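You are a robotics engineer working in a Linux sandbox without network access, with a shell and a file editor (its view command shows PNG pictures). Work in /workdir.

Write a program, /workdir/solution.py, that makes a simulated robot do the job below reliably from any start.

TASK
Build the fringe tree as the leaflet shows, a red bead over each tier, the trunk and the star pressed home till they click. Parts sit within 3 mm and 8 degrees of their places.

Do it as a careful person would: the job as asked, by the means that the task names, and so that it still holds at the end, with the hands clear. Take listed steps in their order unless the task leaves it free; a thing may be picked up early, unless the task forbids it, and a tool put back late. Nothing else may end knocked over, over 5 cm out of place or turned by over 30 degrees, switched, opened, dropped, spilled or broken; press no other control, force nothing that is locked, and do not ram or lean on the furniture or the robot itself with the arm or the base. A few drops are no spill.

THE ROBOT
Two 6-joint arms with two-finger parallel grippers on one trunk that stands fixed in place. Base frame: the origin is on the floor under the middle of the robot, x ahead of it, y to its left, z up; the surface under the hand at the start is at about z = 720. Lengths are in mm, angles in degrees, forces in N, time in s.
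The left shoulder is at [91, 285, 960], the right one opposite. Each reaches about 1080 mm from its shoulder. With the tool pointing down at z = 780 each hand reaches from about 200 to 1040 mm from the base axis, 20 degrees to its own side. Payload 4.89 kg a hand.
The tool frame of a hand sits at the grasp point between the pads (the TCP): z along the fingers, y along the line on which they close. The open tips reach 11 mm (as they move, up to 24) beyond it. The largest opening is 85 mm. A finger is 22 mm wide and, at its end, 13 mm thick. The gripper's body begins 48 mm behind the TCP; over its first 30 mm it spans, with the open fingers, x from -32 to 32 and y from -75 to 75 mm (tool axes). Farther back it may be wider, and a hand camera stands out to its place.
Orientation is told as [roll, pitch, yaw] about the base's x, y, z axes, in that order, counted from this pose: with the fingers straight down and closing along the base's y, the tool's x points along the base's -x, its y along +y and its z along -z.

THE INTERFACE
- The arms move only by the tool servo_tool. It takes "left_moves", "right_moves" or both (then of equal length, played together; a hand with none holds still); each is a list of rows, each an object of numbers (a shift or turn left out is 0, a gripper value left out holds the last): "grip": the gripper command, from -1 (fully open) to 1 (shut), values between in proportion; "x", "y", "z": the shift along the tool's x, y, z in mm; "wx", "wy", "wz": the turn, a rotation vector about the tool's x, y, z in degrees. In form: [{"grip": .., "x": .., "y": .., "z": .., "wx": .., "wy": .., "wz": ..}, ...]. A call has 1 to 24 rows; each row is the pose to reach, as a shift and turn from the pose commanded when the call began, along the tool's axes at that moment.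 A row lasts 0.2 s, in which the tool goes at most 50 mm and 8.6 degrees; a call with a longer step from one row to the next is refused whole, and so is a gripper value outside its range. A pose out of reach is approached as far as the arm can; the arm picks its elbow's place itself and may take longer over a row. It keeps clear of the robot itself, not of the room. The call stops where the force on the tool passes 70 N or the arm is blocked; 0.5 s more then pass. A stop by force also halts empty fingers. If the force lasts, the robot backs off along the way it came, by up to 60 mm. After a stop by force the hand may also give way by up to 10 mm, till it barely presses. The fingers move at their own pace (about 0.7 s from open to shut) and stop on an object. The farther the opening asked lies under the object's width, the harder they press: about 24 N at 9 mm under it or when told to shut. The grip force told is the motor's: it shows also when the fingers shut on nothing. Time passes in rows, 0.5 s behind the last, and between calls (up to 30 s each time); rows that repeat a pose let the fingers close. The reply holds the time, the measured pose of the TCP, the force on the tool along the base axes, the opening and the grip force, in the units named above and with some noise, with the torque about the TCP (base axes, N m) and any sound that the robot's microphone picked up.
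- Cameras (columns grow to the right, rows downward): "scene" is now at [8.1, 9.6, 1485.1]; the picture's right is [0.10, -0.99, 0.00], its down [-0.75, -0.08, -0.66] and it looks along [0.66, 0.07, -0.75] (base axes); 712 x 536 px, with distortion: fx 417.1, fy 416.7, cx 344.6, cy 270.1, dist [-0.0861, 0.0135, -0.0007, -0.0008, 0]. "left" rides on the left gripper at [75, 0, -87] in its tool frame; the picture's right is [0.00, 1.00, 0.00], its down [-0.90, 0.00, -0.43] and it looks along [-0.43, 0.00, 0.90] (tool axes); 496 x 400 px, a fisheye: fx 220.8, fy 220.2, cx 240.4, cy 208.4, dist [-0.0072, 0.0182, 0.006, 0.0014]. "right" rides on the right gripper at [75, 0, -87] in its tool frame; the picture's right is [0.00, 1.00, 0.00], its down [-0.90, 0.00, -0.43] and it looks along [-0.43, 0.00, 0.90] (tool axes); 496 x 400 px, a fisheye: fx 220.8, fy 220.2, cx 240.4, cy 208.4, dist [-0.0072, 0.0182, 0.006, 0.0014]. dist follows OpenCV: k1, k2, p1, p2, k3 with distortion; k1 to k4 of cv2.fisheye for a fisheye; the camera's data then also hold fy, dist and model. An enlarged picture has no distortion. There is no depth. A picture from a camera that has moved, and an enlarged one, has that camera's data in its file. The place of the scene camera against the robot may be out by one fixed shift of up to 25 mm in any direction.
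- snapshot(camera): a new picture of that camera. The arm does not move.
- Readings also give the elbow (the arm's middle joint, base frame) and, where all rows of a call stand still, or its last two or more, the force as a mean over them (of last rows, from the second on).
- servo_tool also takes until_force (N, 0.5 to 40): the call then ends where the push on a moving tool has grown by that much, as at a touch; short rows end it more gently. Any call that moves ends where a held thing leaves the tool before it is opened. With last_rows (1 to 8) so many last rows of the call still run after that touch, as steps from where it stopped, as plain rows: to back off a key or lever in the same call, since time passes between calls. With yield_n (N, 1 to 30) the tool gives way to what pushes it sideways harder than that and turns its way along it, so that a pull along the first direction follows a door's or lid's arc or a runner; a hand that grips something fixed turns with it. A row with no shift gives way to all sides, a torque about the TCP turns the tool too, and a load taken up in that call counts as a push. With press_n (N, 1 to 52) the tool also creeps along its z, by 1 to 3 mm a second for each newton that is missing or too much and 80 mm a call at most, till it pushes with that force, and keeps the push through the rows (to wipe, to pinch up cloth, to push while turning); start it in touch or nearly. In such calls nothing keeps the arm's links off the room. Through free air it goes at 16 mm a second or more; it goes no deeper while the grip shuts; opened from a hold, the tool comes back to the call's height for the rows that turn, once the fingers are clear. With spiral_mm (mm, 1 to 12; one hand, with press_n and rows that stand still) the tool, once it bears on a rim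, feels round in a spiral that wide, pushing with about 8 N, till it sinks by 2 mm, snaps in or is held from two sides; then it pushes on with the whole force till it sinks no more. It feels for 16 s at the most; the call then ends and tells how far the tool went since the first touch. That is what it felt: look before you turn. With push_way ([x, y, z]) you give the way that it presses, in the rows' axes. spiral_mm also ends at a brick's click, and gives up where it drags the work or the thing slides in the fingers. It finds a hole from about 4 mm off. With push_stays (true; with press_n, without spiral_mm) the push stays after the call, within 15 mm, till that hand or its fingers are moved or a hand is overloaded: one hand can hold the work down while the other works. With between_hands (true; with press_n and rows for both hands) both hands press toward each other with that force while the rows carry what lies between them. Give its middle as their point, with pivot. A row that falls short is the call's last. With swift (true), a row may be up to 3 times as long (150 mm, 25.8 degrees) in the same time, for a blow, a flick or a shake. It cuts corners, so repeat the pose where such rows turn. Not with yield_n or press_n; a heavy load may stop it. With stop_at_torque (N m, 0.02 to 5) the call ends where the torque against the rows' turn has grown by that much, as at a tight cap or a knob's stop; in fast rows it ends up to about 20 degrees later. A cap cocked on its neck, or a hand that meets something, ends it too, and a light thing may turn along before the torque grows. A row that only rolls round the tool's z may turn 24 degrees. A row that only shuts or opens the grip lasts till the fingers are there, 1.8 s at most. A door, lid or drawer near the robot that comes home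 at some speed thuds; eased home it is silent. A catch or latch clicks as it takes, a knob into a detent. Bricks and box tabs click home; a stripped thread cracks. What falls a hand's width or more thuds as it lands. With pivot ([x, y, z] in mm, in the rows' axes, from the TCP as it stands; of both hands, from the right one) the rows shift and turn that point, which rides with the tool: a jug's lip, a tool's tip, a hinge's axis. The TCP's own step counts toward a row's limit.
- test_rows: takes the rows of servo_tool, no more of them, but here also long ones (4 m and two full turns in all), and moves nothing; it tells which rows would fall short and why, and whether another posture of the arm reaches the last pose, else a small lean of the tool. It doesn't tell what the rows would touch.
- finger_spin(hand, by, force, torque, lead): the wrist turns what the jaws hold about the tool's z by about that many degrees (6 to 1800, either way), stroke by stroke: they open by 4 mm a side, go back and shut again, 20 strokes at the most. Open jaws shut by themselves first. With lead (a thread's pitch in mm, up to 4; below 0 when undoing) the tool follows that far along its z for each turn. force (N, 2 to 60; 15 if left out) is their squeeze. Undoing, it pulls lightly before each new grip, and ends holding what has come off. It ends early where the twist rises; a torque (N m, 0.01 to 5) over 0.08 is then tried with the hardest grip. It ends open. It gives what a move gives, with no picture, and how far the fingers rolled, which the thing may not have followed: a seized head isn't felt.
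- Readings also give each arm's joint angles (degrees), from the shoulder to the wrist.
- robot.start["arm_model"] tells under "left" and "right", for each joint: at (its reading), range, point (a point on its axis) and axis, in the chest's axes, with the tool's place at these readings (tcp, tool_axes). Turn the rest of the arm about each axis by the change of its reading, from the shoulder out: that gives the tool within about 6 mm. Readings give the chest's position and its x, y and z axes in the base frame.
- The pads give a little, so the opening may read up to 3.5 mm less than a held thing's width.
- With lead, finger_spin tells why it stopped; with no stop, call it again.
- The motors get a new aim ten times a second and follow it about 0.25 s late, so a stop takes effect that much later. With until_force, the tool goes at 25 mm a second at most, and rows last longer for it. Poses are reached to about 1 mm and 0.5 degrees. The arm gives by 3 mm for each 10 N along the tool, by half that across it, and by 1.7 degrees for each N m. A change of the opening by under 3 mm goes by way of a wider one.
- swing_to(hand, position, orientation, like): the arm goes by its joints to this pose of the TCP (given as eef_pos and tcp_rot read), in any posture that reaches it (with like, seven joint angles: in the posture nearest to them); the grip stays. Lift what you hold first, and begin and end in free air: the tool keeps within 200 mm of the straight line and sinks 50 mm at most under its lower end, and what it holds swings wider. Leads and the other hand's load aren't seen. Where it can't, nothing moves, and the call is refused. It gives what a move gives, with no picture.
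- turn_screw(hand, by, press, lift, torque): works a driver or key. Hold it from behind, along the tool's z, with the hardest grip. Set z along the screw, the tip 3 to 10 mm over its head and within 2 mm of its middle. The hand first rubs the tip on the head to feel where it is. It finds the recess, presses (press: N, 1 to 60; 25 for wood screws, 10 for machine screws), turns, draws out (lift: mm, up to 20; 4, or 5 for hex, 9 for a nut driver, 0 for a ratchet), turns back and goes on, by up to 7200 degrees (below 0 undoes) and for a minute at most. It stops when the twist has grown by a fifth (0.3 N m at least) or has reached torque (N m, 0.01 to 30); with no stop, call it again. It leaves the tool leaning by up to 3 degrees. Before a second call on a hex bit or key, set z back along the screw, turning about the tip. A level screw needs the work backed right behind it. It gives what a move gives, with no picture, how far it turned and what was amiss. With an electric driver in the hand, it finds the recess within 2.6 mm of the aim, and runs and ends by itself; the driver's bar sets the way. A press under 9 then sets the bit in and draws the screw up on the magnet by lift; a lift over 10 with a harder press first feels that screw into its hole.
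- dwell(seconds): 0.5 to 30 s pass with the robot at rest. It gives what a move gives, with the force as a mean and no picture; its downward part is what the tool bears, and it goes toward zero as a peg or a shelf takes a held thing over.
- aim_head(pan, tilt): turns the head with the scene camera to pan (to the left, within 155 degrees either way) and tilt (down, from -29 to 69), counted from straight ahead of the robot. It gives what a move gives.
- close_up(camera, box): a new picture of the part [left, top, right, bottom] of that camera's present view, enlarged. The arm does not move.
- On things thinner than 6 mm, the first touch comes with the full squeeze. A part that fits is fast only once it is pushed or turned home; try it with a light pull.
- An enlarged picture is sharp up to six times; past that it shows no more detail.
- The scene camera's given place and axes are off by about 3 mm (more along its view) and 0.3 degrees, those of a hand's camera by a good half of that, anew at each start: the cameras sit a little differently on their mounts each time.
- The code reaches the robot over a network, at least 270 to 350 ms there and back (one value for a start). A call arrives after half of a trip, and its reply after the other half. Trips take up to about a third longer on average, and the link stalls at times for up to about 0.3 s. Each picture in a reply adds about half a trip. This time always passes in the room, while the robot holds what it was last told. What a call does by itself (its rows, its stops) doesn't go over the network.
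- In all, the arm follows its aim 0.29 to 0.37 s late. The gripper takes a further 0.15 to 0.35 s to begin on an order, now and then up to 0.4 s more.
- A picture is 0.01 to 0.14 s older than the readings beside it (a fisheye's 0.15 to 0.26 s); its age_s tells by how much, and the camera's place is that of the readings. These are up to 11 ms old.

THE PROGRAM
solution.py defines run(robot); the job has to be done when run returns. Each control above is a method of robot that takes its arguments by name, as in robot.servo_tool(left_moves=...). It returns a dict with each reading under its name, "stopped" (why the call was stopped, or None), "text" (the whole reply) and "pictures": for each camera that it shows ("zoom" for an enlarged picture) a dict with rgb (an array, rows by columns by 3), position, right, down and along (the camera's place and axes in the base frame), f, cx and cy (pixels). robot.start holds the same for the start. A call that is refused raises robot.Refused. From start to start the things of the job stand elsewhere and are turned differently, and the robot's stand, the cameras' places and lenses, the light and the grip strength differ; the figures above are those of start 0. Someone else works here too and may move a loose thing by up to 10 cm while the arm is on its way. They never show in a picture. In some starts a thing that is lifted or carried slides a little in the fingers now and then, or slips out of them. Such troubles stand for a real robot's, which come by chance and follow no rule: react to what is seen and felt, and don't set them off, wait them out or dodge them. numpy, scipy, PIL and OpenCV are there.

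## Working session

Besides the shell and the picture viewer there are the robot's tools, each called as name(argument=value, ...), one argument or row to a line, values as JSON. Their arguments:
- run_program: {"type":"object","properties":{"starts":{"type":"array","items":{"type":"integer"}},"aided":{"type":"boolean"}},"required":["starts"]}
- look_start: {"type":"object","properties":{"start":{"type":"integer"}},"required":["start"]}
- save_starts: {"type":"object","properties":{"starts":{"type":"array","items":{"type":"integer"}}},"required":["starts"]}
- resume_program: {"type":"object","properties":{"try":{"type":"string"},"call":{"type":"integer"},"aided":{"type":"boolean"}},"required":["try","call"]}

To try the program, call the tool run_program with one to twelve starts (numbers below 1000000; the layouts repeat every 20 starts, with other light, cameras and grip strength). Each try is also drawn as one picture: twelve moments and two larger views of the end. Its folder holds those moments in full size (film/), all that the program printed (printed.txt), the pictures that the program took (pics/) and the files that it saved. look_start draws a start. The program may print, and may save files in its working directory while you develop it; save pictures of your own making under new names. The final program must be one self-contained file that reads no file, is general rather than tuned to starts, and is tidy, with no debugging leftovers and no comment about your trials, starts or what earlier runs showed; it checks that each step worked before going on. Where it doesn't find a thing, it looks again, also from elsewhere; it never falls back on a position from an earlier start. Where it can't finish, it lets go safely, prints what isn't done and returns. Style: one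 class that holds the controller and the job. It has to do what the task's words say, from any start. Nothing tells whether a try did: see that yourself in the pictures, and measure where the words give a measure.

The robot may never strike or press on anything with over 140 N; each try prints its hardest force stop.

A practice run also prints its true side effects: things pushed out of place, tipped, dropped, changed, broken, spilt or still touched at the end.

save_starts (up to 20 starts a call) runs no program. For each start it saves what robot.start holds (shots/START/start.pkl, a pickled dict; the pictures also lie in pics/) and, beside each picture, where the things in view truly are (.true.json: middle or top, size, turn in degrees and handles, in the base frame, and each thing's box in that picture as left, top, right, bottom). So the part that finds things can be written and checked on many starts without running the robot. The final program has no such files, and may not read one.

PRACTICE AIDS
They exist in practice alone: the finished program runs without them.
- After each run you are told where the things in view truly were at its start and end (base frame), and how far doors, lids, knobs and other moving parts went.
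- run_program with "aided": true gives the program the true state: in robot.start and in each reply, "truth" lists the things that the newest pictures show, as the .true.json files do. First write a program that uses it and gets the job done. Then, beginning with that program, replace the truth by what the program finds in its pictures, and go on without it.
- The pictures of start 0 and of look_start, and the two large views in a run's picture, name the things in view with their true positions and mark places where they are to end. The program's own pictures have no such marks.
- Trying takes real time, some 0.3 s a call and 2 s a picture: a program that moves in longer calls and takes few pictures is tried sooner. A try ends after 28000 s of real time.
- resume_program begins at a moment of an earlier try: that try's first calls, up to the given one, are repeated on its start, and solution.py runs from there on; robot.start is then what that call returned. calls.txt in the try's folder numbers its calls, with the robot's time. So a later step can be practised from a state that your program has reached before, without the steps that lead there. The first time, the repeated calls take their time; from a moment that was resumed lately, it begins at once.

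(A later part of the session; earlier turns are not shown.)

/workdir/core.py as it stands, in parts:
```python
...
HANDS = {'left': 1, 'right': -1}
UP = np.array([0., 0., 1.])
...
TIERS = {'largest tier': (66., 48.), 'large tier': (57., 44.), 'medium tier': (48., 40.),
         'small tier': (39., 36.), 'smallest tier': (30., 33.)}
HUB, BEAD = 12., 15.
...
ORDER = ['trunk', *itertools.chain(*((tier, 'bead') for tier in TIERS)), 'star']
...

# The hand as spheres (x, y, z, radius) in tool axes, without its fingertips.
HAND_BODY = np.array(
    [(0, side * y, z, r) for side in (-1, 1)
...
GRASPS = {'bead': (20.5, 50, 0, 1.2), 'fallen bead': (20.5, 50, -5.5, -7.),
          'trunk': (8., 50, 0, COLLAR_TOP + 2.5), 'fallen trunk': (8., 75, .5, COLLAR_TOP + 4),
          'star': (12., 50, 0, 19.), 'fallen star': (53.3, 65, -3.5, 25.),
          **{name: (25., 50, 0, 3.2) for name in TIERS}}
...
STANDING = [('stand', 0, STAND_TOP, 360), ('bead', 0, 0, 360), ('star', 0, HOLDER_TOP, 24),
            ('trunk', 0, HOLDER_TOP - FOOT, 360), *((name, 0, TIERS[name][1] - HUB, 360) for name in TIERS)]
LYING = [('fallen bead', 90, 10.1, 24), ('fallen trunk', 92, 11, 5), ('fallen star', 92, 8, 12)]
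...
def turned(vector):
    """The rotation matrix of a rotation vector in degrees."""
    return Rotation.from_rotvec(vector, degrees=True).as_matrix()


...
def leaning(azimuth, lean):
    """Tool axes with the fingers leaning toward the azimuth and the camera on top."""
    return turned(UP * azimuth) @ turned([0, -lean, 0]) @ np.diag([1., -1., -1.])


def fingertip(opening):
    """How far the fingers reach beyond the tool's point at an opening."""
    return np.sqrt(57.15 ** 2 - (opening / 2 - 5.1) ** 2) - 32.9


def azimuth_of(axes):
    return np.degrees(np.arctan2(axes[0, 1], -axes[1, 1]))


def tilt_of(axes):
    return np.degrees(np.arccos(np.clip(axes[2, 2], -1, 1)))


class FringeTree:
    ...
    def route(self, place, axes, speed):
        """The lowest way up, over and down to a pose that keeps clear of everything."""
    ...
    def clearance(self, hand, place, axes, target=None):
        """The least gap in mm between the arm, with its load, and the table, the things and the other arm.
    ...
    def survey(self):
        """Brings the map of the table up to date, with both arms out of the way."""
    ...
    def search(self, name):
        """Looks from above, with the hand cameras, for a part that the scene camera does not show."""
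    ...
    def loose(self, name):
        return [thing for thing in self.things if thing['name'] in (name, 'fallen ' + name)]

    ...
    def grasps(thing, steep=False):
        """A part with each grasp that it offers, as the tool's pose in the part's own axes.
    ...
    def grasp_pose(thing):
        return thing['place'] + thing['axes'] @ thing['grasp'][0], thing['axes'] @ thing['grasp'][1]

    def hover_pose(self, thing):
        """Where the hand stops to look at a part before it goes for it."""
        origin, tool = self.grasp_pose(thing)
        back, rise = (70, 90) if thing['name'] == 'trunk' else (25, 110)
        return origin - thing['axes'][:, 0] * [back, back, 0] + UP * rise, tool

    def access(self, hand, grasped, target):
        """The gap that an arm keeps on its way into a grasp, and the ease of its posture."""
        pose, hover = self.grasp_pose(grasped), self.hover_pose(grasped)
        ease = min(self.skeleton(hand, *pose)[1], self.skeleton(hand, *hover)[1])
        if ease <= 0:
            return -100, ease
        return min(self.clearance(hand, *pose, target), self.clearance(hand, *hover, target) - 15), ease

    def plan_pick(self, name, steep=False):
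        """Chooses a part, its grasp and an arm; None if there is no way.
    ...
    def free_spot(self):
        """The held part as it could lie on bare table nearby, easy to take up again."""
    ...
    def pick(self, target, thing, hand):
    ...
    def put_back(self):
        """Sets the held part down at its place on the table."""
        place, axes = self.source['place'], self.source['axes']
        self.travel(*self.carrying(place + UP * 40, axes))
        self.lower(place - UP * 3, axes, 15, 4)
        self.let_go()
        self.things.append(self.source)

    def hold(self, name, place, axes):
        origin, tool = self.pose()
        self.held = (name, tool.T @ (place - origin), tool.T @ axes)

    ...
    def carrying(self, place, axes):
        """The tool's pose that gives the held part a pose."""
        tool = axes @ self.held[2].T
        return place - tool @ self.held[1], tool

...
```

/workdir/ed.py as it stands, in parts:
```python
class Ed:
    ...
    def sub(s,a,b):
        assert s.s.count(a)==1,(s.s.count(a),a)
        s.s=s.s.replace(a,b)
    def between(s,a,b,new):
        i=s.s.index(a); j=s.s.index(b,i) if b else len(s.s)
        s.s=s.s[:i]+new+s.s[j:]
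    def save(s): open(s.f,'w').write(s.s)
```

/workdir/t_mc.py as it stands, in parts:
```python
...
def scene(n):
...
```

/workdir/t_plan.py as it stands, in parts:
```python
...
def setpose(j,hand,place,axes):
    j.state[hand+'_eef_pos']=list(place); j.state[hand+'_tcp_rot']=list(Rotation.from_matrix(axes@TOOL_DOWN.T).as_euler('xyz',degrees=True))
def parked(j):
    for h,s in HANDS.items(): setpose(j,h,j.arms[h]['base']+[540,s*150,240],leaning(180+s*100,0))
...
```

```bash
cd /workdir && sed -n 860,1300p core.py
```

```text
        """Measures the stand's disc in all three directions."""
        place, _, share = self.fit(view, SHAPES['stand'], guess, LEVEL, (50, 50, 40, .01, .01, .01), 45)
        if share < .6:
            raise RuntimeError('the %s camera does not find the stand' % view['camera'])
        return place

    def prepare(self):
        """Maps the table and brings all three cameras into agreement on where the stand is."""
        for hand in HANDS:
            self.hand = hand
            self.park()
        self.call('aim_head', pan=(0, 12, -12)[self.attempts % 3], tilt=49)
        self.stand, self.things, self.holder = None, [], []
        self.survey()
        if self.stand is None:
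            raise RuntimeError('no stand is to be seen')
        before = self.sight_stand(self.zoom('scene', self.stand, 100), self.stand)
        for hand in HANDS:
            self.calibrate(hand)
        self.park()
        after = self.sight_stand(self.zoom('scene', before, 100), before)
        if np.linalg.norm((after - before)[:2]) > 4:
            raise RuntimeError('the stand moved while it was measured')
        self.mount_error['scene'][:3] += self.stand - after
        self.things, self.calibrated, self.attempts = [], True, 0

    # ------------------------------------------------------------------ picking up

    @staticmethod
    def grasps(thing, steep=False):
        """A part with each grasp that it offers, as the tool's pose in the part's own axes.

        Each pose in which the part looks the same gives one. Steep grasps only serve to shift a fallen part.
        """
        name, place, axes = thing['name'], thing['place'], thing['axes']
        width, lean, x, z = GRASPS[name]
        if steep:
            frames = [leaning(90 - 90 * side, side * lean) for side in (1, -1) for lean in (90, 68, 112)]
            return [dict(thing, grasp=([6 - 11 * abs(frame[0, 0]), 0, z + 14] - frame[:, 2] * fingertip(width), frame))
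                    for frame in frames if name.startswith('fallen')]
        spacing = 360 if name.startswith('fallen') else 180 if name == 'star' else 10
        poses = [(place, axes @ turned(UP * spin)) for spin in range(0, 360, spacing)]
        poses += [(place + axes[:, 2] * BEAD, axes @ turned([180, 0, 0]))] * (name == 'fallen bead')
        frame = leaning(0, lean)
        grasp = ([x, 0, z] - frame @ [-11, 0, fingertip(width)], frame)
        return [dict(thing, place=place, axes=axes, grasp=grasp) for place, axes in poses]

    @staticmethod
    def grasp_pose(thing):
        return thing['place'] + thing['axes'] @ thing['grasp'][0], thing['axes'] @ thing['grasp'][1]

    def hover_pose(self, thing):
        """Where the hand stops to look at a part before it goes for it."""
        origin, tool = self.grasp_pose(thing)
        back, rise = (70, 90) if thing['name'] == 'trunk' else (25, 110)
        return origin - thing['axes'][:, 0] * [back, back, 0] + UP * rise, tool

    def access(self, hand, grasped, target):
        """The gap that an arm keeps on its way into a grasp, and the ease of its posture."""
        pose, hover = self.grasp_pose(grasped), self.hover_pose(grasped)
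        ease = min(self.skeleton(hand, *pose)[1], self.skeleton(hand, *hover)[1])
        if ease <= 0:
            return -100, ease
        return min(self.clearance(hand, *pose, target), self.clearance(hand, *hover, target) - 15), ease

    def plan_pick(self, name, steep=False):
        """Chooses a part, its grasp and an arm; None if there is no way.

        It prefers a part that the growing tree would hem in, and a grasp that has not failed before.
        """
        options = []
        for thing, hand in itertools.product(self.loose(name), HANDS):
            for grasped in self.grasps(thing, steep):
                gap, ease = self.access(hand, grasped, thing)
                if gap > 2:
                    place, tool = self.grasp_pose(grasped)
                    across = HANDS[hand] * (self.stand[1] - place[1])
                    winding = abs(self.winding(hand, place, tool) - self.winding(hand, *self.pose(hand)))
                    score = min(gap, 28) + 15 * ease - .04 * winding - .04 * max(across, 0)
                    score += 25 * (gap > 10) * np.clip((260 - np.linalg.norm((place - self.stand)[:2])) / 100, 0, 1)
                    score -= sum(10 + 20 * (tool[:, 1] @ other[:, 1] > .7) for spot, other in self.grasps_tried
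                                 if np.linalg.norm(spot - place) < 35)
                    options.append((score, thing, grasped, hand))
        return max(options, key=lambda option: option[0])[1:] if options else None

    def free_spot(self):
        """The held part as it could lie on bare table nearby, easy to take up again."""
        name, hand, options = self.held[0], self.hand, []
        _, tilt, height, _ = next(way for way in LYING if way[0] == name)
        for x, y, azimuth in itertools.product(range(350, 850, 50), range(-450, 500, 50), range(0, 360, 45)):
            place, axes = np.array([x, y, self.table + height]), turned(UP * azimuth) @ turned([0, tilt, 0])
            room = min(self.room[int(u / GRID[0]), int((v + 1000) / GRID[1])] - radius
                       for u, v, radius, _ in self.bulk(name, place, axes))
            if room > 25:
                thing = {'name': name, 'place': place, 'axes': axes, 'propped': False}
                gap, ease = self.access(hand, self.grasps(thing)[0], thing)
                gap = min(gap, self.clearance(hand, *self.carrying(place, axes), thing))
                if gap > 6:
                    way = np.linalg.norm(place - self.source['place'])
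                    options.append((min(gap, 25) + 20 * ease + .2 * min(room, 70) - .02 * way, thing))
        if not options:
            raise RuntimeError('there is no free spot for the %s' % name)
        return max(options, key=lambda option: option[0])[1]

    def locate(self, thing, first):
        """Measures a loose part with the hand camera; returns the tool's pose that grasps it.

        Whether a bead stands or lies shows only in the first look, which is from straight above.
        """
        name, reach = thing['name'], 30 if first else 6
        size, centre = self.framing(name)
        view = self.zoom(self.hand, thing['place'] + thing['axes'][:, 2] * centre, size + reach)
        share = self.measure(view, thing, reach, (FOOT, 138) if name == 'trunk' else (-999, 999))
        if name == 'bead' and first and share < .85:
            seen = self.recognise(view, thing['place'] + UP * centre, ['bead', 'fallen bead'])
            if seen and seen['name'] != name:
                self.things.append(seen)
                raise RuntimeError('the bead lies on its side')
        if share < (.55 if first else .42):
            raise RuntimeError('the %s is not where it was' % name)
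        return self.grasp_pose(thing)

    @staticmethod
    def framing(name):
        """The half size of what a hand camera should take in of a part, and the height of its middle."""
        if name in TIERS:
            return TIERS[name][0] * .8, 0
        if name == 'fallen trunk':
            return 70, 70
        return {'bead': (14, 7), 'star': (32, 35), 'trunk': (35, 80)}[kind(name)]

    def fetch(self, name):
        """Takes up a part; if it fell where the hand cannot lean to it, lays it elsewhere first."""
        self.search(name)
        plan = self.plan_pick(name)
        shift = None if plan else self.plan_pick(name, steep=True)
        if shift:
            self.shifting = True
            self.pick(*shift)
            self.source = self.free_spot()
            self.put_back()
            plan = self.plan_pick(name)
        if not plan:
            raise RuntimeError('no arm can get at the %s' % name)
        self.shifting = False
        self.pick(*plan)

    def pick(self, target, thing, hand):
        name, width = thing['name'], GRASPS[thing['name']][0]
        self.grasps_tried.append(self.grasp_pose(thing))
        self.use(hand)
        self.travel(*self.hover_pose(thing), opening=width + 18)
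        self.things = [other for other in self.things if other is not target]
        place, tool = self.locate(thing, first=True)
        short = UP * 15 - thing['axes'][:, 0] * 35 if name == 'trunk' else UP * (45 if name == 'star' else 22)
        self.move(place + short, tool)
        place, tool = self.locate(thing, first=False)
        if self.move(place, tool, 20, until_force=5) and np.linalg.norm(self.pose()[0] - place) > 3:
            raise RuntimeError('the fingers met something on their way to the %s' % name)
        self.settle(place, tool, 1)
        self.set_opening(SHUT)
        if not width - 4.5 < self.opening() < width + 2.5:
            raise RuntimeError('the fingers missed the %s' % name)
        origin, tool = self.pose()
        self.source = thing
        self.hold(name, thing['place'] + tool[:, 1] * ((origin - thing['place']) @ tool[:, 1]), thing['axes'])
        rise = {'trunk': FOOT + 6, 'star': 16}.get(name, 0)
        if rise:
            self.move(origin + UP * rise, tool, 25)

    def put_back(self):
        """Sets the held part down at its place on the table."""
        place, axes = self.source['place'], self.source['axes']
        self.travel(*self.carrying(place + UP * 40, axes))
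        self.lower(place - UP * 3, axes, 15, 4)
        self.let_go()
        self.things.append(self.source)

    def hold(self, name, place, axes):
        origin, tool = self.pose()
        self.held = (name, tool.T @ (place - origin), tool.T @ axes)

    def load(self):
        """The pose of the held part."""
        origin, tool = self.pose()
        return origin + tool @ self.held[1], tool @ self.held[2]

    def carrying(self, place, axes):
        """The tool's pose that gives the held part a pose."""
        tool = axes @ self.held[2].T
        return place - tool @ self.held[1], tool

    def inspect(self, view):
        """Measures how the part lies in the fingers."""
        name = self.held[0]
        slack = (4, .5, 1.5 if name in ('bead', *TIERS) else 3, 8 if name == 'fallen bead' else .5, 5, .01)
        place, axes, share = self.fit(view, SHAPES[name], *self.load(), slack, 7, (-999, SHOULDER))
        if share < .35:
            raise RuntimeError('the %s is not seen in the fingers' % name)
        self.hold(name, place, axes)

    # ------------------------------------------------------------------ building

    def plan_approach(self, top, seat, back):
        """The level axes in which the held part comes to the tree: at ease, clear and with little turning.

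        The trunk and the star come from the side, where the scene camera sees how they are held.
        """
        hand, options = self.hand, []
        eye = self.lenses['scene']['position']
        for azimuth in range(0, 360, 10):
            axes = turned(UP * azimuth)
            poses = [self.carrying(place, axes) for place in (top - axes[:, 0] * back, top, seat)]
            ease = min(self.skeleton(hand, *pose)[1] for pose in poses)
            if ease > 0:
                gap = min(self.clearance(hand, *poses[0]), self.clearance(hand, *poses[2], target=True) + 12)
                score = min(gap, 20) + 20 * ease
                score -= .02 * abs(self.winding(hand, *poses[0]) - self.winding(hand, *self.pose()))
                if kind(self.held[0]) in ('trunk', 'star'):
                    arm, sight = self.skeleton(hand, *poses[1])[0][len(HAND_BODY):], unit(top - eye)
                    hidden = np.linalg.norm(np.cross(arm[:, :3] - eye, sight), axis=1).min() < 95
                    score -= 40 * abs(axes[:2, 0] @ unit(sight[:2])) + 40 * hidden
                options.append((score, azimuth))
        if not options:
            raise RuntimeError('the %s arm cannot reach the tree' % hand)
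        return turned(UP * max(options)[1])

    def on_trunk(self, height):
        return self.stand + UP * (height - FOOT)

    def find_tip(self):
        """Measures the top of the trunk with the hand camera."""
        view = self.zoom(self.hand, self.on_trunk(TRUNK - 15), 40)
        foot, _, share = self.fit(view, treetop(self.done, TRUNK - 75), self.on_trunk(0), LEVEL,
                                  (30, 30, .01, .01, .01, .01), 12, (TRUNK - 74, TRUNK))
        if share < .45:
            raise RuntimeError('the top of the trunk is not where it was')
        self.stand = foot + UP * FOOT

    def side_view(self, point, half, shape, place):
        """An enlarged scene picture, shifted so that it shows a piece of the tree where that was measured."""
        view = self.zoom('scene', point, half)
        found, _, share = self.fit(view, shape, place, LEVEL, (20, 20, .1, .01, .01, .01), 6)
        if share < .3:
            raise RuntimeError('the scene camera does not see the tree')
        return dict(view, place=view['place'] + place - found)

    def lower(self, place, axes, speed, force):
        """Lowers the held part till it meets a force; returns how far short of the place it is."""
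        self.move(*self.carrying(place, axes), speed, until_force=force)
        return self.load()[0][2] - place[2]

    def work_down(self, height, axes, speed, force):
        """Lowers the held part along the trunk, feeling round where it catches; tells whether it got down."""
        name, place, frame = self.held
        for angle in (None, None, 0, 180, 90, 270, 45, 225, 135, 315):
            if angle is not None:
                self.held = (name, place + self.pose()[1].T @ turned(UP * angle) @ [1.2, 0, 0], frame)
                self.move(*self.carrying(np.r_[self.stand[:2], self.load()[0][2] + 2.5], axes), 20)
            if self.lower(self.on_trunk(height), axes, speed, force) < 3.5:
                return True
        return False

    def press(self, force, **options):
        """Presses the held part straight down."""
        way = self.pose()[1].T @ -UP
        self.play([self.pose()] * 8, press_n=force, push_way=[float(value) for value in way], **options)

    def let_go(self):
        name = self.held[0]
        self.held = None
        self.set_opening(GRASPS[name][0] + 16)
        place, tool = self.pose()
        self.move(place - tool[:, 2] * 70, speed=100)

    def push_home(self, mouth, depth, axes):
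        """Leads the held part into or onto its mate and presses it till it clicks."""
        name = self.held[0]
        self.move(*self.carrying(mouth + UP * 3, axes), 30)
        self.settle(*self.carrying(mouth + UP * 3, axes))
        self.clicked = False
        if self.lower(mouth - UP * 6, axes, 8, 5) > 3:
            self.press(8, spiral_mm=4)
        if not self.clicked and self.load()[0][2] < mouth[2] - 3:
            self.lower(mouth - UP * (depth + 2), axes, 10, 7)
            for force in (12, 20, 30):
                if not self.clicked:
                    self.press(force)
        if not self.clicked:
            self.move(*self.carrying(mouth + UP * 20, axes), 25)
            raise RuntimeError('the %s did not click home' % name)
        self.press(10)

    def plant_trunk(self):
        axes = self.plan_approach(self.stand + UP * 25, self.on_trunk(0), 60)
        self.travel(*self.carrying(self.stand + UP * 25 - axes[:, 0] * 60, axes))
        view = self.zoom(self.hand, self.stand, 85)
        stand, _, share = self.fit(view, SHAPES['stand'], self.stand, LEVEL, (40, 40, .01, .01, .01, .01), 25)
        if share < .4:
            raise RuntimeError('the stand is not where it was')
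        self.stand = stand
        self.move(*self.carrying(stand + UP * 20, axes), 80)
        self.inspect(self.side_view(stand + UP * 85, 125, SHAPES['stand'], stand))
        self.push_home(stand, FOOT, axes)

    def thread(self):
        """Leads a tier or a bead down the trunk till it rests on the stack."""
        name = self.held[0]
        radius, skirt = (TIERS[name][0], TIERS[name][1] - HUB) if name in TIERS else (20, 0)
        seat, overhang = stack_top(self.done), max(-GRASPS[name][3], 0)
        over, back = TRUNK + skirt + 18, 60 + radius * .75
        axes = self.plan_approach(self.on_trunk(over), self.on_trunk(seat), back)
        self.travel(*self.carrying(self.on_trunk(over) - axes[:, 0] * back, axes))
        size, centre = self.framing(name)
        self.inspect(self.zoom(self.hand, self.load()[0] + UP * centre, size + 8))
        self.find_tip()
        way = [self.pose()] + [self.carrying(self.on_trunk(height), axes) for height in (over, TRUNK + 4)]
        self.play(self.line(*way[:2], 100) + self.line(*way[1:], 60) + way[-1:])
        self.settle(*way[-1])
        seated = (self.lower(self.on_trunk(SHOULDER + 3), axes, 12, 4) < 4
                  and self.work_down(SHOULDER - 6, axes, 8, 6)
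                  and self.work_down(seat + overhang + 5, axes, 25, 8)
                  and .5 < self.lower(self.on_trunk(seat - 5), axes, 7, 4) < 10 + overhang)
        if not seated:
            self.move(*self.carrying(self.on_trunk(over), axes), 25)
            raise RuntimeError('the %s did not reach its seat' % name)

    def crown(self):
        back = 85 if self.held[0] == 'star' else 130
        axes = self.plan_approach(self.on_trunk(TRUNK + 18), self.on_trunk(SHOULDER), back)
        self.travel(*self.carrying(self.on_trunk(TRUNK + 18) - axes[:, 0] * back, axes))
        self.find_tip()
        self.move(*self.carrying(self.on_trunk(TRUNK + 18), axes), 80)
        self.inspect(self.side_view(self.on_trunk(TRUNK + 25), 60, treetop(self.done), self.on_trunk(0)))
        self.push_home(self.on_trunk(TRUNK), TRUNK - SHOULDER, axes)

    def sits(self, name):
        """Whether a part that has left the fingers is on its seat all the same."""
        if name in ('trunk', 'star'):
            return self.clicked
        shape = treetop(self.done + [name])
        view = self.side_view(self.on_trunk(140), 80, shape, self.on_trunk(0))
        return self.fit(view, shape[2:], self.on_trunk(0), LEVEL, (1, 1, 1, .01, .01, .01), 2)[2] > .45

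    def tick_off(self, name):
        self.done.append(name)
        self.attempts, self.grasps_tried, self.clicked = 0, [], False

    def step_back(self):
        """Opens fingers that have shut without their part, and parks the arm."""
        if not self.held and self.state[self.hand + '_finger_force'] > 5:
            self.set_opening(self.opening() + 25)
        self.park()

    def mount(self, name):
        """One attempt at the next part, from whatever state the last one left.

        A part that is still in the hand is offered again at once, then after a look round, and then put back.
        """
        if not (self.held and self.attempts % 3 == 1):
            self.step_back()
            self.find_tree()
            if self.attempts and not self.held and self.sits(name):
                self.tick_off(name)
                return
            self.survey()
        if self.held and (self.shifting or self.attempts % 3 == 0):
            self.put_back()
        if not self.held:
            self.fetch(name)
        {'trunk': self.plant_trunk, 'star': self.crown}.get(name, self.thread)()
        self.tick_off(name)
        self.let_go()

    def attempt(self, step, *arguments):
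        try:
            step(*arguments)
        except (RuntimeError, self.robot.Refused) as trouble:
            print(trouble)
            self.attempts += 1

    def build(self):
        while not self.calibrated and self.attempts < ATTEMPTS:
            self.attempt(self.prepare)
        while self.done != ORDER and self.attempts < ATTEMPTS:
            self.attempt(self.mount, ORDER[len(self.done)])
        for release in (self.put_back, self.let_go):
            if self.held:
                self.attempt(release)
        self.attempt(self.step_back)
        if self.done != ORDER:
            print('not mounted:', ', '.join(ORDER[len(self.done):]))


def run(robot):
    FringeTree(robot).build()
```

```bash
cd /workdir && cat dev.py t_mc.py t_plan.py ed.py lg.sh stats.py
```

```text
# ---------------------------------------------------------------- development wrapper
import pickle, sys, traceback, re, random, time as _time
_log = open('log.txt', 'w', buffering=1)
_NM = {'spacer bead': 'bead', 'tree trunk': 'trunk', 'wooden star': 'star', 'tree stand': 'stand'}
DROPS = {}


def _r(v, n=1):
    return np.round(np.asarray(v, float), n).tolist()


def _centre(name, p, ax):
    z = HUB - TIERS[name][1] / 2 if name in TIERS else {'bead': 7.5, 'trunk': 106, 'star': 29.5, 'stand': -23}[kind(name)]
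    return p + ax[:, 2] * z


class Dev(FringeTree):
    count = 0
    nfit = 0
    nzoom = -1
    depth = 0
    dropped = ()

    def log(self, *a):
        print('%4d %6.1f' % (self.count, self.state.get('time', 0)), ' ' * self.depth, *a, file=_log)

    def call(self, control, **arguments):
        self.count += 1
        reply = super().call(control, **arguments)
        h = self.hand
        extra = [l for l in reply['text'].split('\n') if not re.match(r'(time|left|right|chest|head|truth)', l) and l.strip()]
        opts = {k: v for k, v in arguments.items() if not k.endswith('_moves') and k != 'push_way'}
        n = len(arguments.get(h + '_moves', []))
        if control == 'servo_tool':
            self.log('  servo', h[0], n, opts or '', _r(self.state[h + '_eef_pos']), 'F', _r(self.state[h + '_ft_force']),
                     'w', self.state[h + '_gripper_width'], self.state[h + '_finger_force'], re.sub(r'stopped in row (\d+) \(\w+ hand\): the force on the tool changed.*', r'TOUCH \1', '|'.join(extra))[:400])
        elif control not in ('close_up', 'snapshot'):
            self.log('  ', control, opts, '|'.join(extra)[:400])
        return reply

    def travel(self, place, axes, opening=None):
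        if DROPS and self.held and not self.shifting and len(self.done) not in self.dropped:
            self.dropped += (len(self.done),)
            rnd = random.Random(int(self.robot.start['right_eef_pos'][0] * 10) * 100 + len(self.done))
            if rnd.random() < DROPS.get(kind(self.held[0]), 0):
                rows = self.rows_for(self.route(place, axes, 130)[:14])
                k = rnd.randint(1, max(1, min(7, len(rows) - 1)))
                rows[min(k, len(rows) - 1)]['grip'] = 1 - (GRASPS[self.held[0]][0] + 25) / 42.5
                self.held = None
                self.call('servo_tool', **{self.hand + '_moves': rows})
                raise RuntimeError('DROP')
        return super().travel(place, axes, opening)

    def zoom(self, camera, *a):
        view = super().zoom(camera, *a)
        self.nzoom += 1
        return dict(view, index=self.nzoom)

    def fit(self, view, shape, place, axes, *a):
        p, ax, share = super().fit(view, shape, place, axes, *a)
        self.nfit += 1
        msg = ''
        truth = self.state.get('truth')
        f = sys._getframe(1)
        caller = f.f_code.co_name
        name = f.f_locals['name'] if caller in ('measure', 'inspect') else 'stand' if shape is SHAPES['stand'] else 'trunk'
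        if caller == 'measure':
            caller = f.f_back.f_code.co_name
        t = err = None
        if truth:
            truth = truth['things'] if isinstance(truth, dict) else truth
            c = [t for t in truth if _NM.get(t['name'], t['name'].replace(' fringe', '')) == name.replace('fallen ', '')]
            if c:
                t = min(c, key=lambda t: np.linalg.norm(t['centre'] - _centre(name, p, ax)))
                err = _centre(name, p, ax) - t['centre']
                msg = 'ERR %s tilt %.0f/%s' % (_r(err), tilt_of(ax), t['tilt'])
        if caller != 'recognise':
            self.log('FIT', self.nfit, caller, name, _r(p), 'moved', _r(axes.T @ (p - place)), 'turn', _r(turn_of(axes.T @ ax)), 'share %.2f' % share, msg)
        else:
            self.tried.append((share, self.nfit, name, msg))
        with open('fits.pkl', 'ab') as f:
            pickle.dump(dict(view={k: v for k, v in view.items() if k not in ('rgb', 'tones', 'unlike')}, grey=self.grey[view['camera']], n=self.nfit, call=self.count,
                             caller=caller, name=name, shape=shape if shape is not SHAPES.get(name) else None, args=(place, axes, *a), out=(p, ax, share), truth=t, err=err, table=self.table), f)
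        return p, ax, share

    def recognise(self, view, point, names):
        self.tried = []
        t0 = _time.process_time()
        out = super().recognise(view, point, names)
        best = {}
        for x in sorted(self.tried):
            best[x[2]] = x
        self.log('REC', kind(names[0]), view['camera'], _r(point[:2], 0), '->', out and out['name'], '%.1fs' % (_time.process_time() - t0),
                 '; '.join('%.2f #%d %s %s' % (*x[:3], x[3] * (i == 0)) for i, x in enumerate(sorted(best.values())[::-1][:2])))
        return out


def _trace(name):
    inner = getattr(FringeTree, name)

    def method(self, *a, **k):
        self.log(name, *[x for x in a if isinstance(x, (str, int, float))])
        self.depth += 1
        try:
            out = inner(self, *a, **k)
        except Exception as e:
            if name in ('mount', 'prepare'):
                self.log('!!', name, *a, repr(e))
            raise
        finally:
            self.depth -= 1
        if name == 'survey':
            self.log('things', ' '.join('%s%s' % (t['name'].replace(' tier', ''), tuple(int(x) for x in t['place'][:2])) for t in self.things), 'stand', None if self.stand is None else _r(self.stand))
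        if name in ('calibrate', 'prepare'):
            self.log('mount', {c: _r(e, 2) for c, e in self.mount_error.items()}, 'stand', _r(self.stand, 2))
        if name == 'plan_pick' and out:
            self.log('->', k or '', out[1]['name'], _r(out[1]['place']), out[2], 'az %.0f' % azimuth_of(self.grasp_pose(out[1])[1]), 'gap %.0f' % self.access(out[2], out[1], out[0])[0])
        if name == 'free_spot':
            self.log('->', _r(out['place']), _r(out['axes'][:, 2]))
        if name in ('inspect', 'pick') and self.held:
            self.log('held', _r(self.held[1]), 'tilt %.1f' % tilt_of(self.load()[1]))
        if name in ('lower', 'sits'):
            self.log('->', out if not isinstance(out, float) else round(out, 2), 'load', _r(self.load()[0]) if self.held else None)
        return out
    setattr(Dev, name, method)


for _n in ('prepare mount survey calibrate plan_pick free_spot pick inspect lower push_home let_go put_back sits').split():
    _trace(_n)


def run(robot):
    job = Dev(robot)
    try:
        job.build()
    except Exception:
        job.log(traceback.format_exc())
        print(traceback.format_exc()[-300:])
    job.log('END', len(job.done), _time.process_time())
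from t_plan import *
import random,collections
from fits import records
def scene(n):
    j,T=world(n)
    for d in sorted(glob.glob('runs/01[36]_start*'))[::-1]:
        c=sorted(glob.glob(d+'/pics/*_scene.png'))
        if int(d.split('start')[1])%20==n and len(c)>2:
            pic=load(c[2][:-4]); R=[r for r in records(d) if r['caller']=='side_view']
            if R: j.mount_error['scene'][:3]=R[0]['view']['place']-R[0]['view']['position']
            else: j.mount_error['scene'][:3]=[10,20,20]
            j.grey['scene']=j.grey_of(pic); v=j.prepared(pic,'scene'); j.map_unknown(v,j.bare_table(v)); j.v=v; return j,True
if __name__=='__main__':
  for n in range(int(sys.argv[1]),20,2):
    j,ok=scene(n); out=[]; tb=j.bare_table(j.v); T=j.things; S=j.stand; j.things=[]; j.stand=None; out.append(str([sum(j.ground(j.v,[p],730)[0][0]<240 for p in j.patches(j.v,tb,s)) for s in ('stand','trunk')]).replace('np.int64','')); j.things=T; j.stand=S
    for name in ORDER:
        try:
            plan=j.plan_pick(name)
            if not plan: raise RuntimeError(name)
            th,g,hand=plan; j.hand=hand; gap=j.access(hand,g,th)[0]
            j.route(*j.hover_pose(g),200)
            setpose(j,hand,*j.grasp_pose(g)); j.things=[t for t in j.things if t is not th]; j.hold(name,g['place'],g['axes'])
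            if name=='trunk': ax=j.plan_approach(j.stand+UP*25,j.on_trunk(0),60); seat=j.on_trunk(0)
            elif name=='star': ax=j.plan_approach(j.on_trunk(TRUNK+18),j.on_trunk(SHOULDER),85); seat=j.on_trunk(SHOULDER)
            else: seat=j.on_trunk(stack_top(j.done)); ax=j.plan_approach(j.on_trunk(TRUNK+40),seat,90)
            P=j.carrying(seat,ax)
            out.append('%s%d'%(hand[0],min(gap,99)))
        except RuntimeError as e: out.append('FAIL '+str(e))
        j.held=None; j.done.append(name); parked(j)
    print(n,ok,' '.join(out).replace('(1.0)',''))
import pickle,glob,json,time,sys
from core import *
from an import load
NM={'spacer bead':'bead','tree trunk':'trunk','wooden star':'star','tree stand':'stand'}
def nm(t): return NM.get(t['name'],t['name'].replace(' fringe',''))
class Fake:
    def __init__(s,n): s.start=pickle.load(open(f'shots/{n%20}/start.pkl','rb'))
def setpose(j,hand,place,axes):
    j.state[hand+'_eef_pos']=list(place); j.state[hand+'_tcp_rot']=list(Rotation.from_matrix(axes@TOOL_DOWN.T).as_euler('xyz',degrees=True))
def parked(j):
    for h,s in HANDS.items(): setpose(j,h,j.arms[h]['base']+[540,s*150,240],leaning(180+s*100,0))
def world(n):
    j=FringeTree(Fake(n)); parked(j)
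    T=json.load(open(f'shots/{n}/pics/000_scene.true.json'))['things']
    for t in T:
        c=np.array(t['centre'],float); name=nm(t)
        if name=='stand': j.stand=np.r_[c[:2],766]
        elif name in SHAPES:
            z=next(w[2] for w in STANDING if w[0]==name)
            j.things.append(dict(name=name,propped=False,place=np.r_[c[:2],720+z],axes=turned(UP*t['yaw'])))
    tr,st=(j.loose(x)[0]['place'] for x in ('trunk','star'))
    j.holder=np.linspace(tr,st,3)
    return j,T
if __name__=='__main__':
    j,T=world(3)
    j.done=ORDER[:7]; j.things=j.loose('small tier')+j.loose('smallest tier')
    v=j.prepared(load('runs/015_start3/pics/394_scene'),'scene'); j.grey['scene']=j.grey_of(v); v=j.prepared(v,'scene')
    j.map_unknown(v,j.bare_table(v))
    th=j.things[0]
    for hand in HANDS:
        for pose in j.alike_poses(th):
            place,tool=j.grasp_pose(th['name'],*pose); hover=j.hover_pose(th['name'],*pose)
            e=j.skeleton(hand,place,tool)[1],j.skeleton(hand,*hover)[1]
            if min(e)>-.5:
                u=j.unknown; a=j.clearance(hand,place,tool,th),j.clearance(hand,*hover,th)
                j.unknown=u*0+500; b=j.clearance(hand,place,tool,th),j.clearance(hand,*hover,th); j.unknown=u
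                print(hand,round(azimuth_of(tool)),np.round(e,2),np.round(a),np.round(b))
    cv2.imwrite('/tmp/a.png',cv2.resize(np.clip(np.hstack([j.unknown[...,k] for k in (0,3,8)]),0,255).astype('u1')[::-1,::-1],None,fx=2,fy=2,interpolation=0))
class Ed:
    def __init__(s,f='core.py'): s.f=f; s.s=open(f).read()
    def sub(s,a,b):
        assert s.s.count(a)==1,(s.s.count(a),a)
        s.s=s.s.replace(a,b)
    def between(s,a,b,new):
        i=s.s.index(a); j=s.s.index(b,i) if b else len(s.s)
        s.s=s.s[:i]+new+s.s[j:]
    def save(s): open(s.f,'w').write(s.s)
#!/bin/bash
# lg.sh dir from to
sed -E 's/(left|right) joints allow a turn about the tool.s z of: \[[^]]*\]\|?//g' $1/log.txt | grep -v '^ *File\|\^\^\|~~~' | awk -v a=${2:-0} -v b=${3:-99999} '($1+0>=a && $1+0<=b)' | cut -c1-${W:-300}
import sys,glob,collections
from fits import *
G=collections.defaultdict(list)
for pat in sys.argv[1:]:
  for d in sorted(glob.glob('runs/'+pat+'_start*')):
    for r in records(d):
        if r['caller']=='recognise': continue
        nm=r['name']; nm='tier' if 'tier' in nm else nm
        e=r['err'] if r['err'] is not None else np.zeros(3)
        G[r['caller'],nm].append((np.hypot(*e[:2]),e[2],r['out'][2],d[5:].replace('start',''),r['n']))
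for k,v in sorted(G.items()):
    a=np.array([x[:3] for x in v]); w=v[a[:,0].argmax()]; l=v[a[:,2].argmin()]
    print('%-11s %-12s n=%3d xy %.1f %.1f %.1f (%s:%d) | z %.1f..%.1f..%.1f | share %.2f (%s:%d) p10 %.2f'%(*k,len(v),np.median(a[:,0]),np.percentile(a[:,0],90),w[0],w[3],w[4],a[:,1].min(),np.median(a[:,1]),a[:,1].max(),l[2],l[3],l[4],np.percentile(a[:,2],10)))
```

```bash
cd /workdir && cat > t12.py <<'EOF'
from t_mc import *
n=int(sys.argv[1]) if len(sys.argv)>1 else 12
j,ok=scene(n)
print('stand',j.stand); 
for t in j.things: print(t['name'],np.round(t['place']))
print('holder',j.holder)
th=min(j.loose('bead'),key=lambda t:np.linalg.norm(t['place'][:2]-[733,150]))
for stage in (2,4,6,8,10):
    j.done=ORDER[:stage]
    keep=j.things
    j.things=[t for t in keep if t['name']=='bead' or t['name'] not in j.done]
    print('stage',stage)
    for hand in HANDS:
        out=[]
        for g in j.grasps(th):
            gap,ease=j.access(hand,g,th)
            if ease>0 and gap>-12:
                u=j.unknown; j.unknown=u*0+500; g2=j.access(hand,g,th)[0]; j.unknown=u
                pose=j.grasp_pose(g)
                out.append('%d:%d/%d(%d,%d)'%(azimuth_of(pose[1]),gap,g2,j.clearance(hand,*pose,th),j.clearance(hand,*j.hover_pose(g),th)))
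        print('  ',hand,' '.join(out))
    j.things=keep
cv2.imwrite('/tmp/a.png',cv2.resize(j.v['rgb'][...,::-1],None,fx=1.6,fy=1.6))
EOF
python t12.py
```

```text
stand [598. 110. 766.]
largest tier [ 581. -105.  756.]
bead [732. 150. 720.]
large tier [376. 375. 752.]
bead [457. 129. 720.]
medium tier [ 303. -125.  748.]
bead [449. -56. 720.]
small tier [631. 353. 744.]
bead [520. 337. 720.]
smallest tier [ 891. -133.  741.]
bead [478. 180. 720.]
trunk [ 631. -243.  726.]
star [ 552. -255.  750.]
holder [[ 631.  -243.   726. ]
 [ 591.5 -249.   738. ]
 [ 552.  -255.   750. ]]
stage 2
   left 100:-10/-10(-10,17)
   right 100:-10/-10(-10,17) 110:-9/0(-9,8)
stage 4
   left 100:-10/-10(-10,17)
   right 100:-10/-10(-10,17) 110:-9/0(-9,8)
stage 6
   left 100:-10/-10(-10,17)
   right 100:-10/-10(-10,17) 110:-9/0(-9,8)
stage 8
   left 100:-10/-10(-10,17)
   right 100:-10/-10(-10,17) 110:-9/0(-9,8)
stage 10
   left 100:-10/-10(-10,17)
   right 100:-10/-10(-10,17) 110:-9/0(-9,8)
```

View /tmp/a.png

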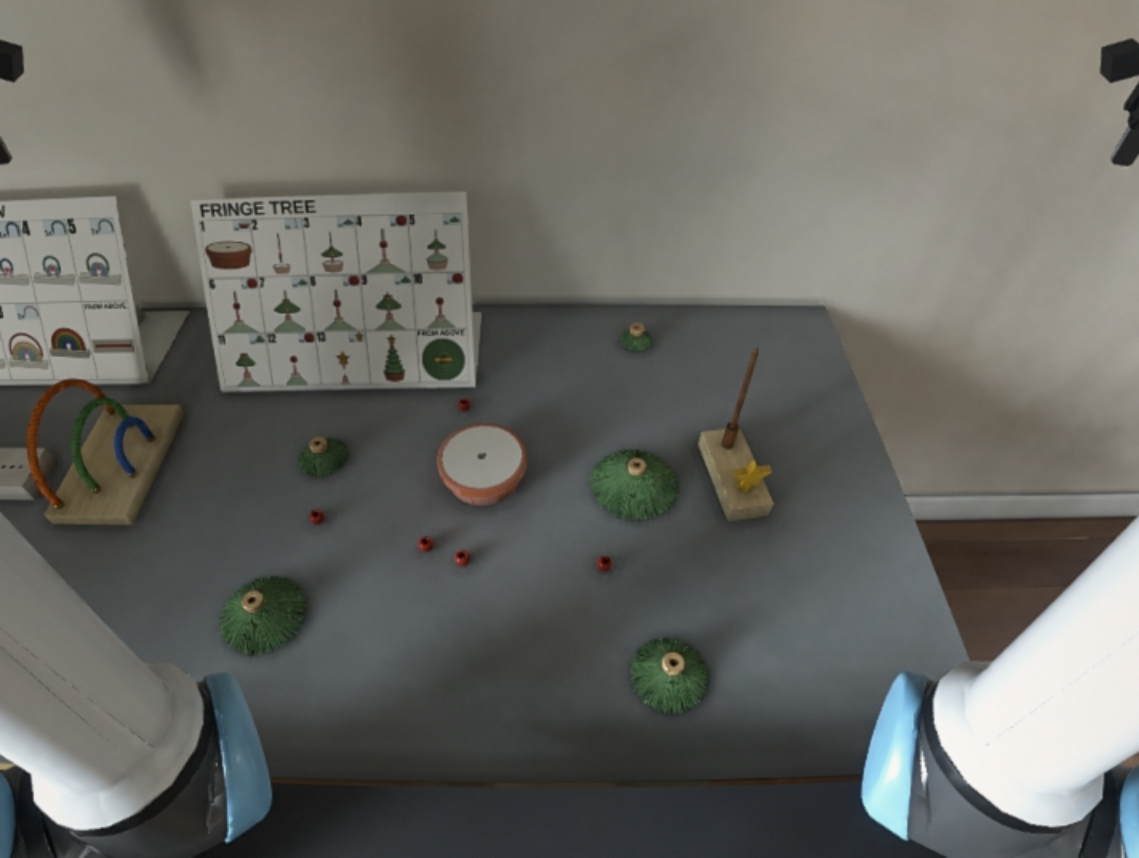

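```bash
cd /workdir && cp core.py core_v2.py && cat > e1.py <<'EOF'
from ed import Ed
e=Ed()
e.between('''    @staticmethod
    def grasps(thing, steep=False):''','''    @staticmethod
    def grasp_pose(thing):''','''    @staticmethod
    def grasps(thing, steep=False):
        """A part with each grasp that it offers, as the tool's pose in the part's own axes.

        Each pose in which the part looks the same gives one. Steep grasps only serve to shift a part.
        """
        name, place, axes = thing['name'], thing['place'], thing['axes']
        width, lean, x, z = GRASPS[name]
        fallen = name.startswith('fallen')
        if not steep:
            holds = [(leaning(0, lean), [x, 0, z] + leaning(0, lean)[:, 0] * 11)]
        elif fallen:
            frames = [leaning(90 - 90 * side, side * lean) for side in (1, -1) for lean in (90, 68, 112)]
            holds = [(frame, [6 - 11 * abs(frame[0, 0]), 0, z + 14]) for frame in frames]
        else:
            holds = [(leaning(0, lean), [0, 0, z + 1 + lean / 6]) for lean in (0, 25) if name in ('bead', *TIERS)]
        spacing = 360 if fallen else 180 if name == 'star' else 10
        poses = [(place, axes @ turned(UP * spin)) for spin in range(0, 360, spacing)]
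        poses += [(place + axes[:, 2] * BEAD, axes @ turned([180, 0, 0]))] * (name == 'fallen bead' and not steep)
        return [dict(thing, place=place, axes=axes, grasp=(tip - frame[:, 2] * fingertip(width), frame))
                for place, axes in poses for frame, tip in holds]

''')
e.between('''    def plan_pick(self, name, steep=False):''','''                    place, tool = self.grasp_pose(grasped)''','''    def plan_pick(self, things, steep=False, least_gap=2):
        """Chooses one of some parts, its grasp and an arm; None if there is no way.

        It prefers a part that the growing tree would hem in, and a grasp that has not failed before.
        """
        options = []
        for thing, hand in itertools.product(things, HANDS):
            for grasped in self.grasps(thing, steep):
                gap, ease = self.access(hand, grasped, thing)
                if gap > least_gap:
''')
e.sub('''        """The held part as it could lie on bare table nearby, easy to take up again."""''','''        """The held part as it could rest on bare table, away from the tree and easy to take up again."""''')
e.sub("next(way for way in LYING if way[0] == name)","next(way for way in STANDING + LYING if way[0] == name)")
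e.sub("            if room > 25:\n","            if room > 25 and np.linalg.norm((place - self.stand)[:2]) > 200:\n")
e.between('''    def fetch(self, name):''','''    def pick(self, target, thing, hand):''','''    def shift(self, things):
        """Sets one of some parts down on a free spot, if any grasp gets at one."""
        plan = self.plan_pick(things, least_gap=12) or self.plan_pick(things, steep=True)
        if plan:
            self.shifting = True
            self.pick(*plan)
            self.source = self.free_spot()
            self.put_back()
            self.survey()

    def make_room(self):
        """Shifts the parts that the tree would hem in, before it is there."""
        things, self.things, self.done = self.things, [], ORDER[:-1]
        hemmed_in = [thing for thing in things if thing['name'] in ('bead', *TIERS)
                     and np.linalg.norm((thing['place'] - self.stand)[:2]) < 220 and not self.plan_pick([thing])]
        self.things, self.done = things, []
        for thing in hemmed_in:
            self.shift([thing])

    def fetch(self, name):
        """Takes up a part; if it lies where the hand cannot lean to it, shifts it first."""
        self.search(name)
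        plan = self.plan_pick(self.loose(name))
        if not plan:
            self.shift(self.loose(name))
            plan = self.plan_pick(self.loose(name), least_gap=-HAND_MARGIN)
        if not plan:
            raise RuntimeError('no arm can get at the %s' % name)
        self.shifting = False
        self.pick(*plan)

''')
e.sub('''        if not self.held:
            self.fetch(name)
''','''        if not self.held:
            if not self.done and self.attempts < 3:
                self.make_room()
            self.fetch(name)
''')
e.sub('''# The hand as spheres (x, y, z, radius) in tool axes, without its fingertips.
''','''# The hand as spheres (x, y, z, radius) in tool axes, without its fingertips and with a margin at its sides.
HAND_MARGIN = 12
''')
e.save()
EOF
python e1.py && sed -i 's/plan=j.plan_pick(name)/plan=j.plan_pick(j.loose(name))/' t_mc.py && cat > t12.py <<'EOF'
from t_mc import *
for n in range(int(sys.argv[1]),20,2):
    j,ok=scene(n)
    def shift(things):
        t0=time.time()
        for st in (False,True):
            plan=j.plan_pick(things,steep=st)
            if plan:
                th,g,hand=plan
                print(n,th['name'],np.round(th['place']),'steep',st,hand,'az',round(azimuth_of(j.grasp_pose(g)[1])),'lean',round(180-tilt_of(j.grasp_pose(g)[1])),'gap',j.access(hand,g,th))
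            else: print(n,things[0]['name'],'none',st)
        j.hand=hand; j.route(*j.hover_pose(g),200)
        setpose(j,hand,*j.grasp_pose(g)); keep=j.things; j.things=[t for t in j.things if t is not th]; j.hold(th['name'],g['place'],g['axes']); j.source=g
        s=j.free_spot(); print('  spot',s['place'],azimuth_of(j.carrying(s['place'],s['axes'])[1]),time.time()-t0)
        j.route(*j.carrying(s['place']+UP*40,s['axes']),130)
        j.things=keep; j.held=None; parked(j)
    j.shift=shift
    t0=time.time(); j.make_room(); print(n,'t',round(time.time()-t0,1))
EOF
(python t12.py 0 & python t12.py 1; wait) | sort -n -s
```

```text
0 t 0.9
  spot [800. -50. 720.] -44.999999999999986 3.9959940910339355
1 t 0.8
2 t 0.5
3 t 0.8
4 t 0.9
5 t 0.4
6 t 0.9
7 t 0.9
8 t 0.9
9 t 0.9
10 t 0.5
11 t 0.8
12 bead none False
12 bead [732. 150. 720.] steep True right az 60 lean 25 gap (2.3078990401143713, 1)
12 t 4.9
13 t 1.0
14 t 0.6
15 t 0.7
16 t 0.5
17 t 0.8
18 t 0.5
19 t 0.7
```

```bash
cd /workdir && cat > e1.py <<'EOF'
from ed import Ed
e=Ed()
e.sub("""[(leaning(0, lean), [0, 0, z + 1 + lean / 6]) for lean in (0, 25) if name in ('bead', *TIERS)]""",
"""[(leaning(0, lean), [0, 0, z + 4]) for lean in (-18, 18) if name in ('bead', *TIERS)]""")
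e.sub("""        back, rise = (70, 90) if thing['name'] == 'trunk' else (25, 110)
        return origin - thing['axes'][:, 0] * [back, back, 0] + UP * rise, tool
""","""        back, rise = (91, 90) if thing['name'] == 'trunk' else (33, 110)
        return origin - thing['axes'][:, 0] * [back, back, 0] * thing['grasp'][1][0, 2] + UP * rise, tool
""")
e.save()
EOF
python e1.py; sed -i 's/range(int(sys.argv\[1\]),20,2)/map(int,sys.argv[1:])/' t12.py; python t12.py 12
```

```text
12 bead none False
12 bead [732. 150. 720.] steep True left az -140 lean 18 gap (11.436899011316427, 1)
  spot [400.  50. 720.] 90.00000000000001 3.272350549697876
12 t 4.2
```

```bash
cd /workdir && sed -i "s/plan_pick free_spot pick/plan_pick make_room shift free_spot pick/" dev.py && cat core.py dev.py > solution.py && python -c "import ast;ast.parse(open('solution.py').read())"
```

```text
(no output)
```

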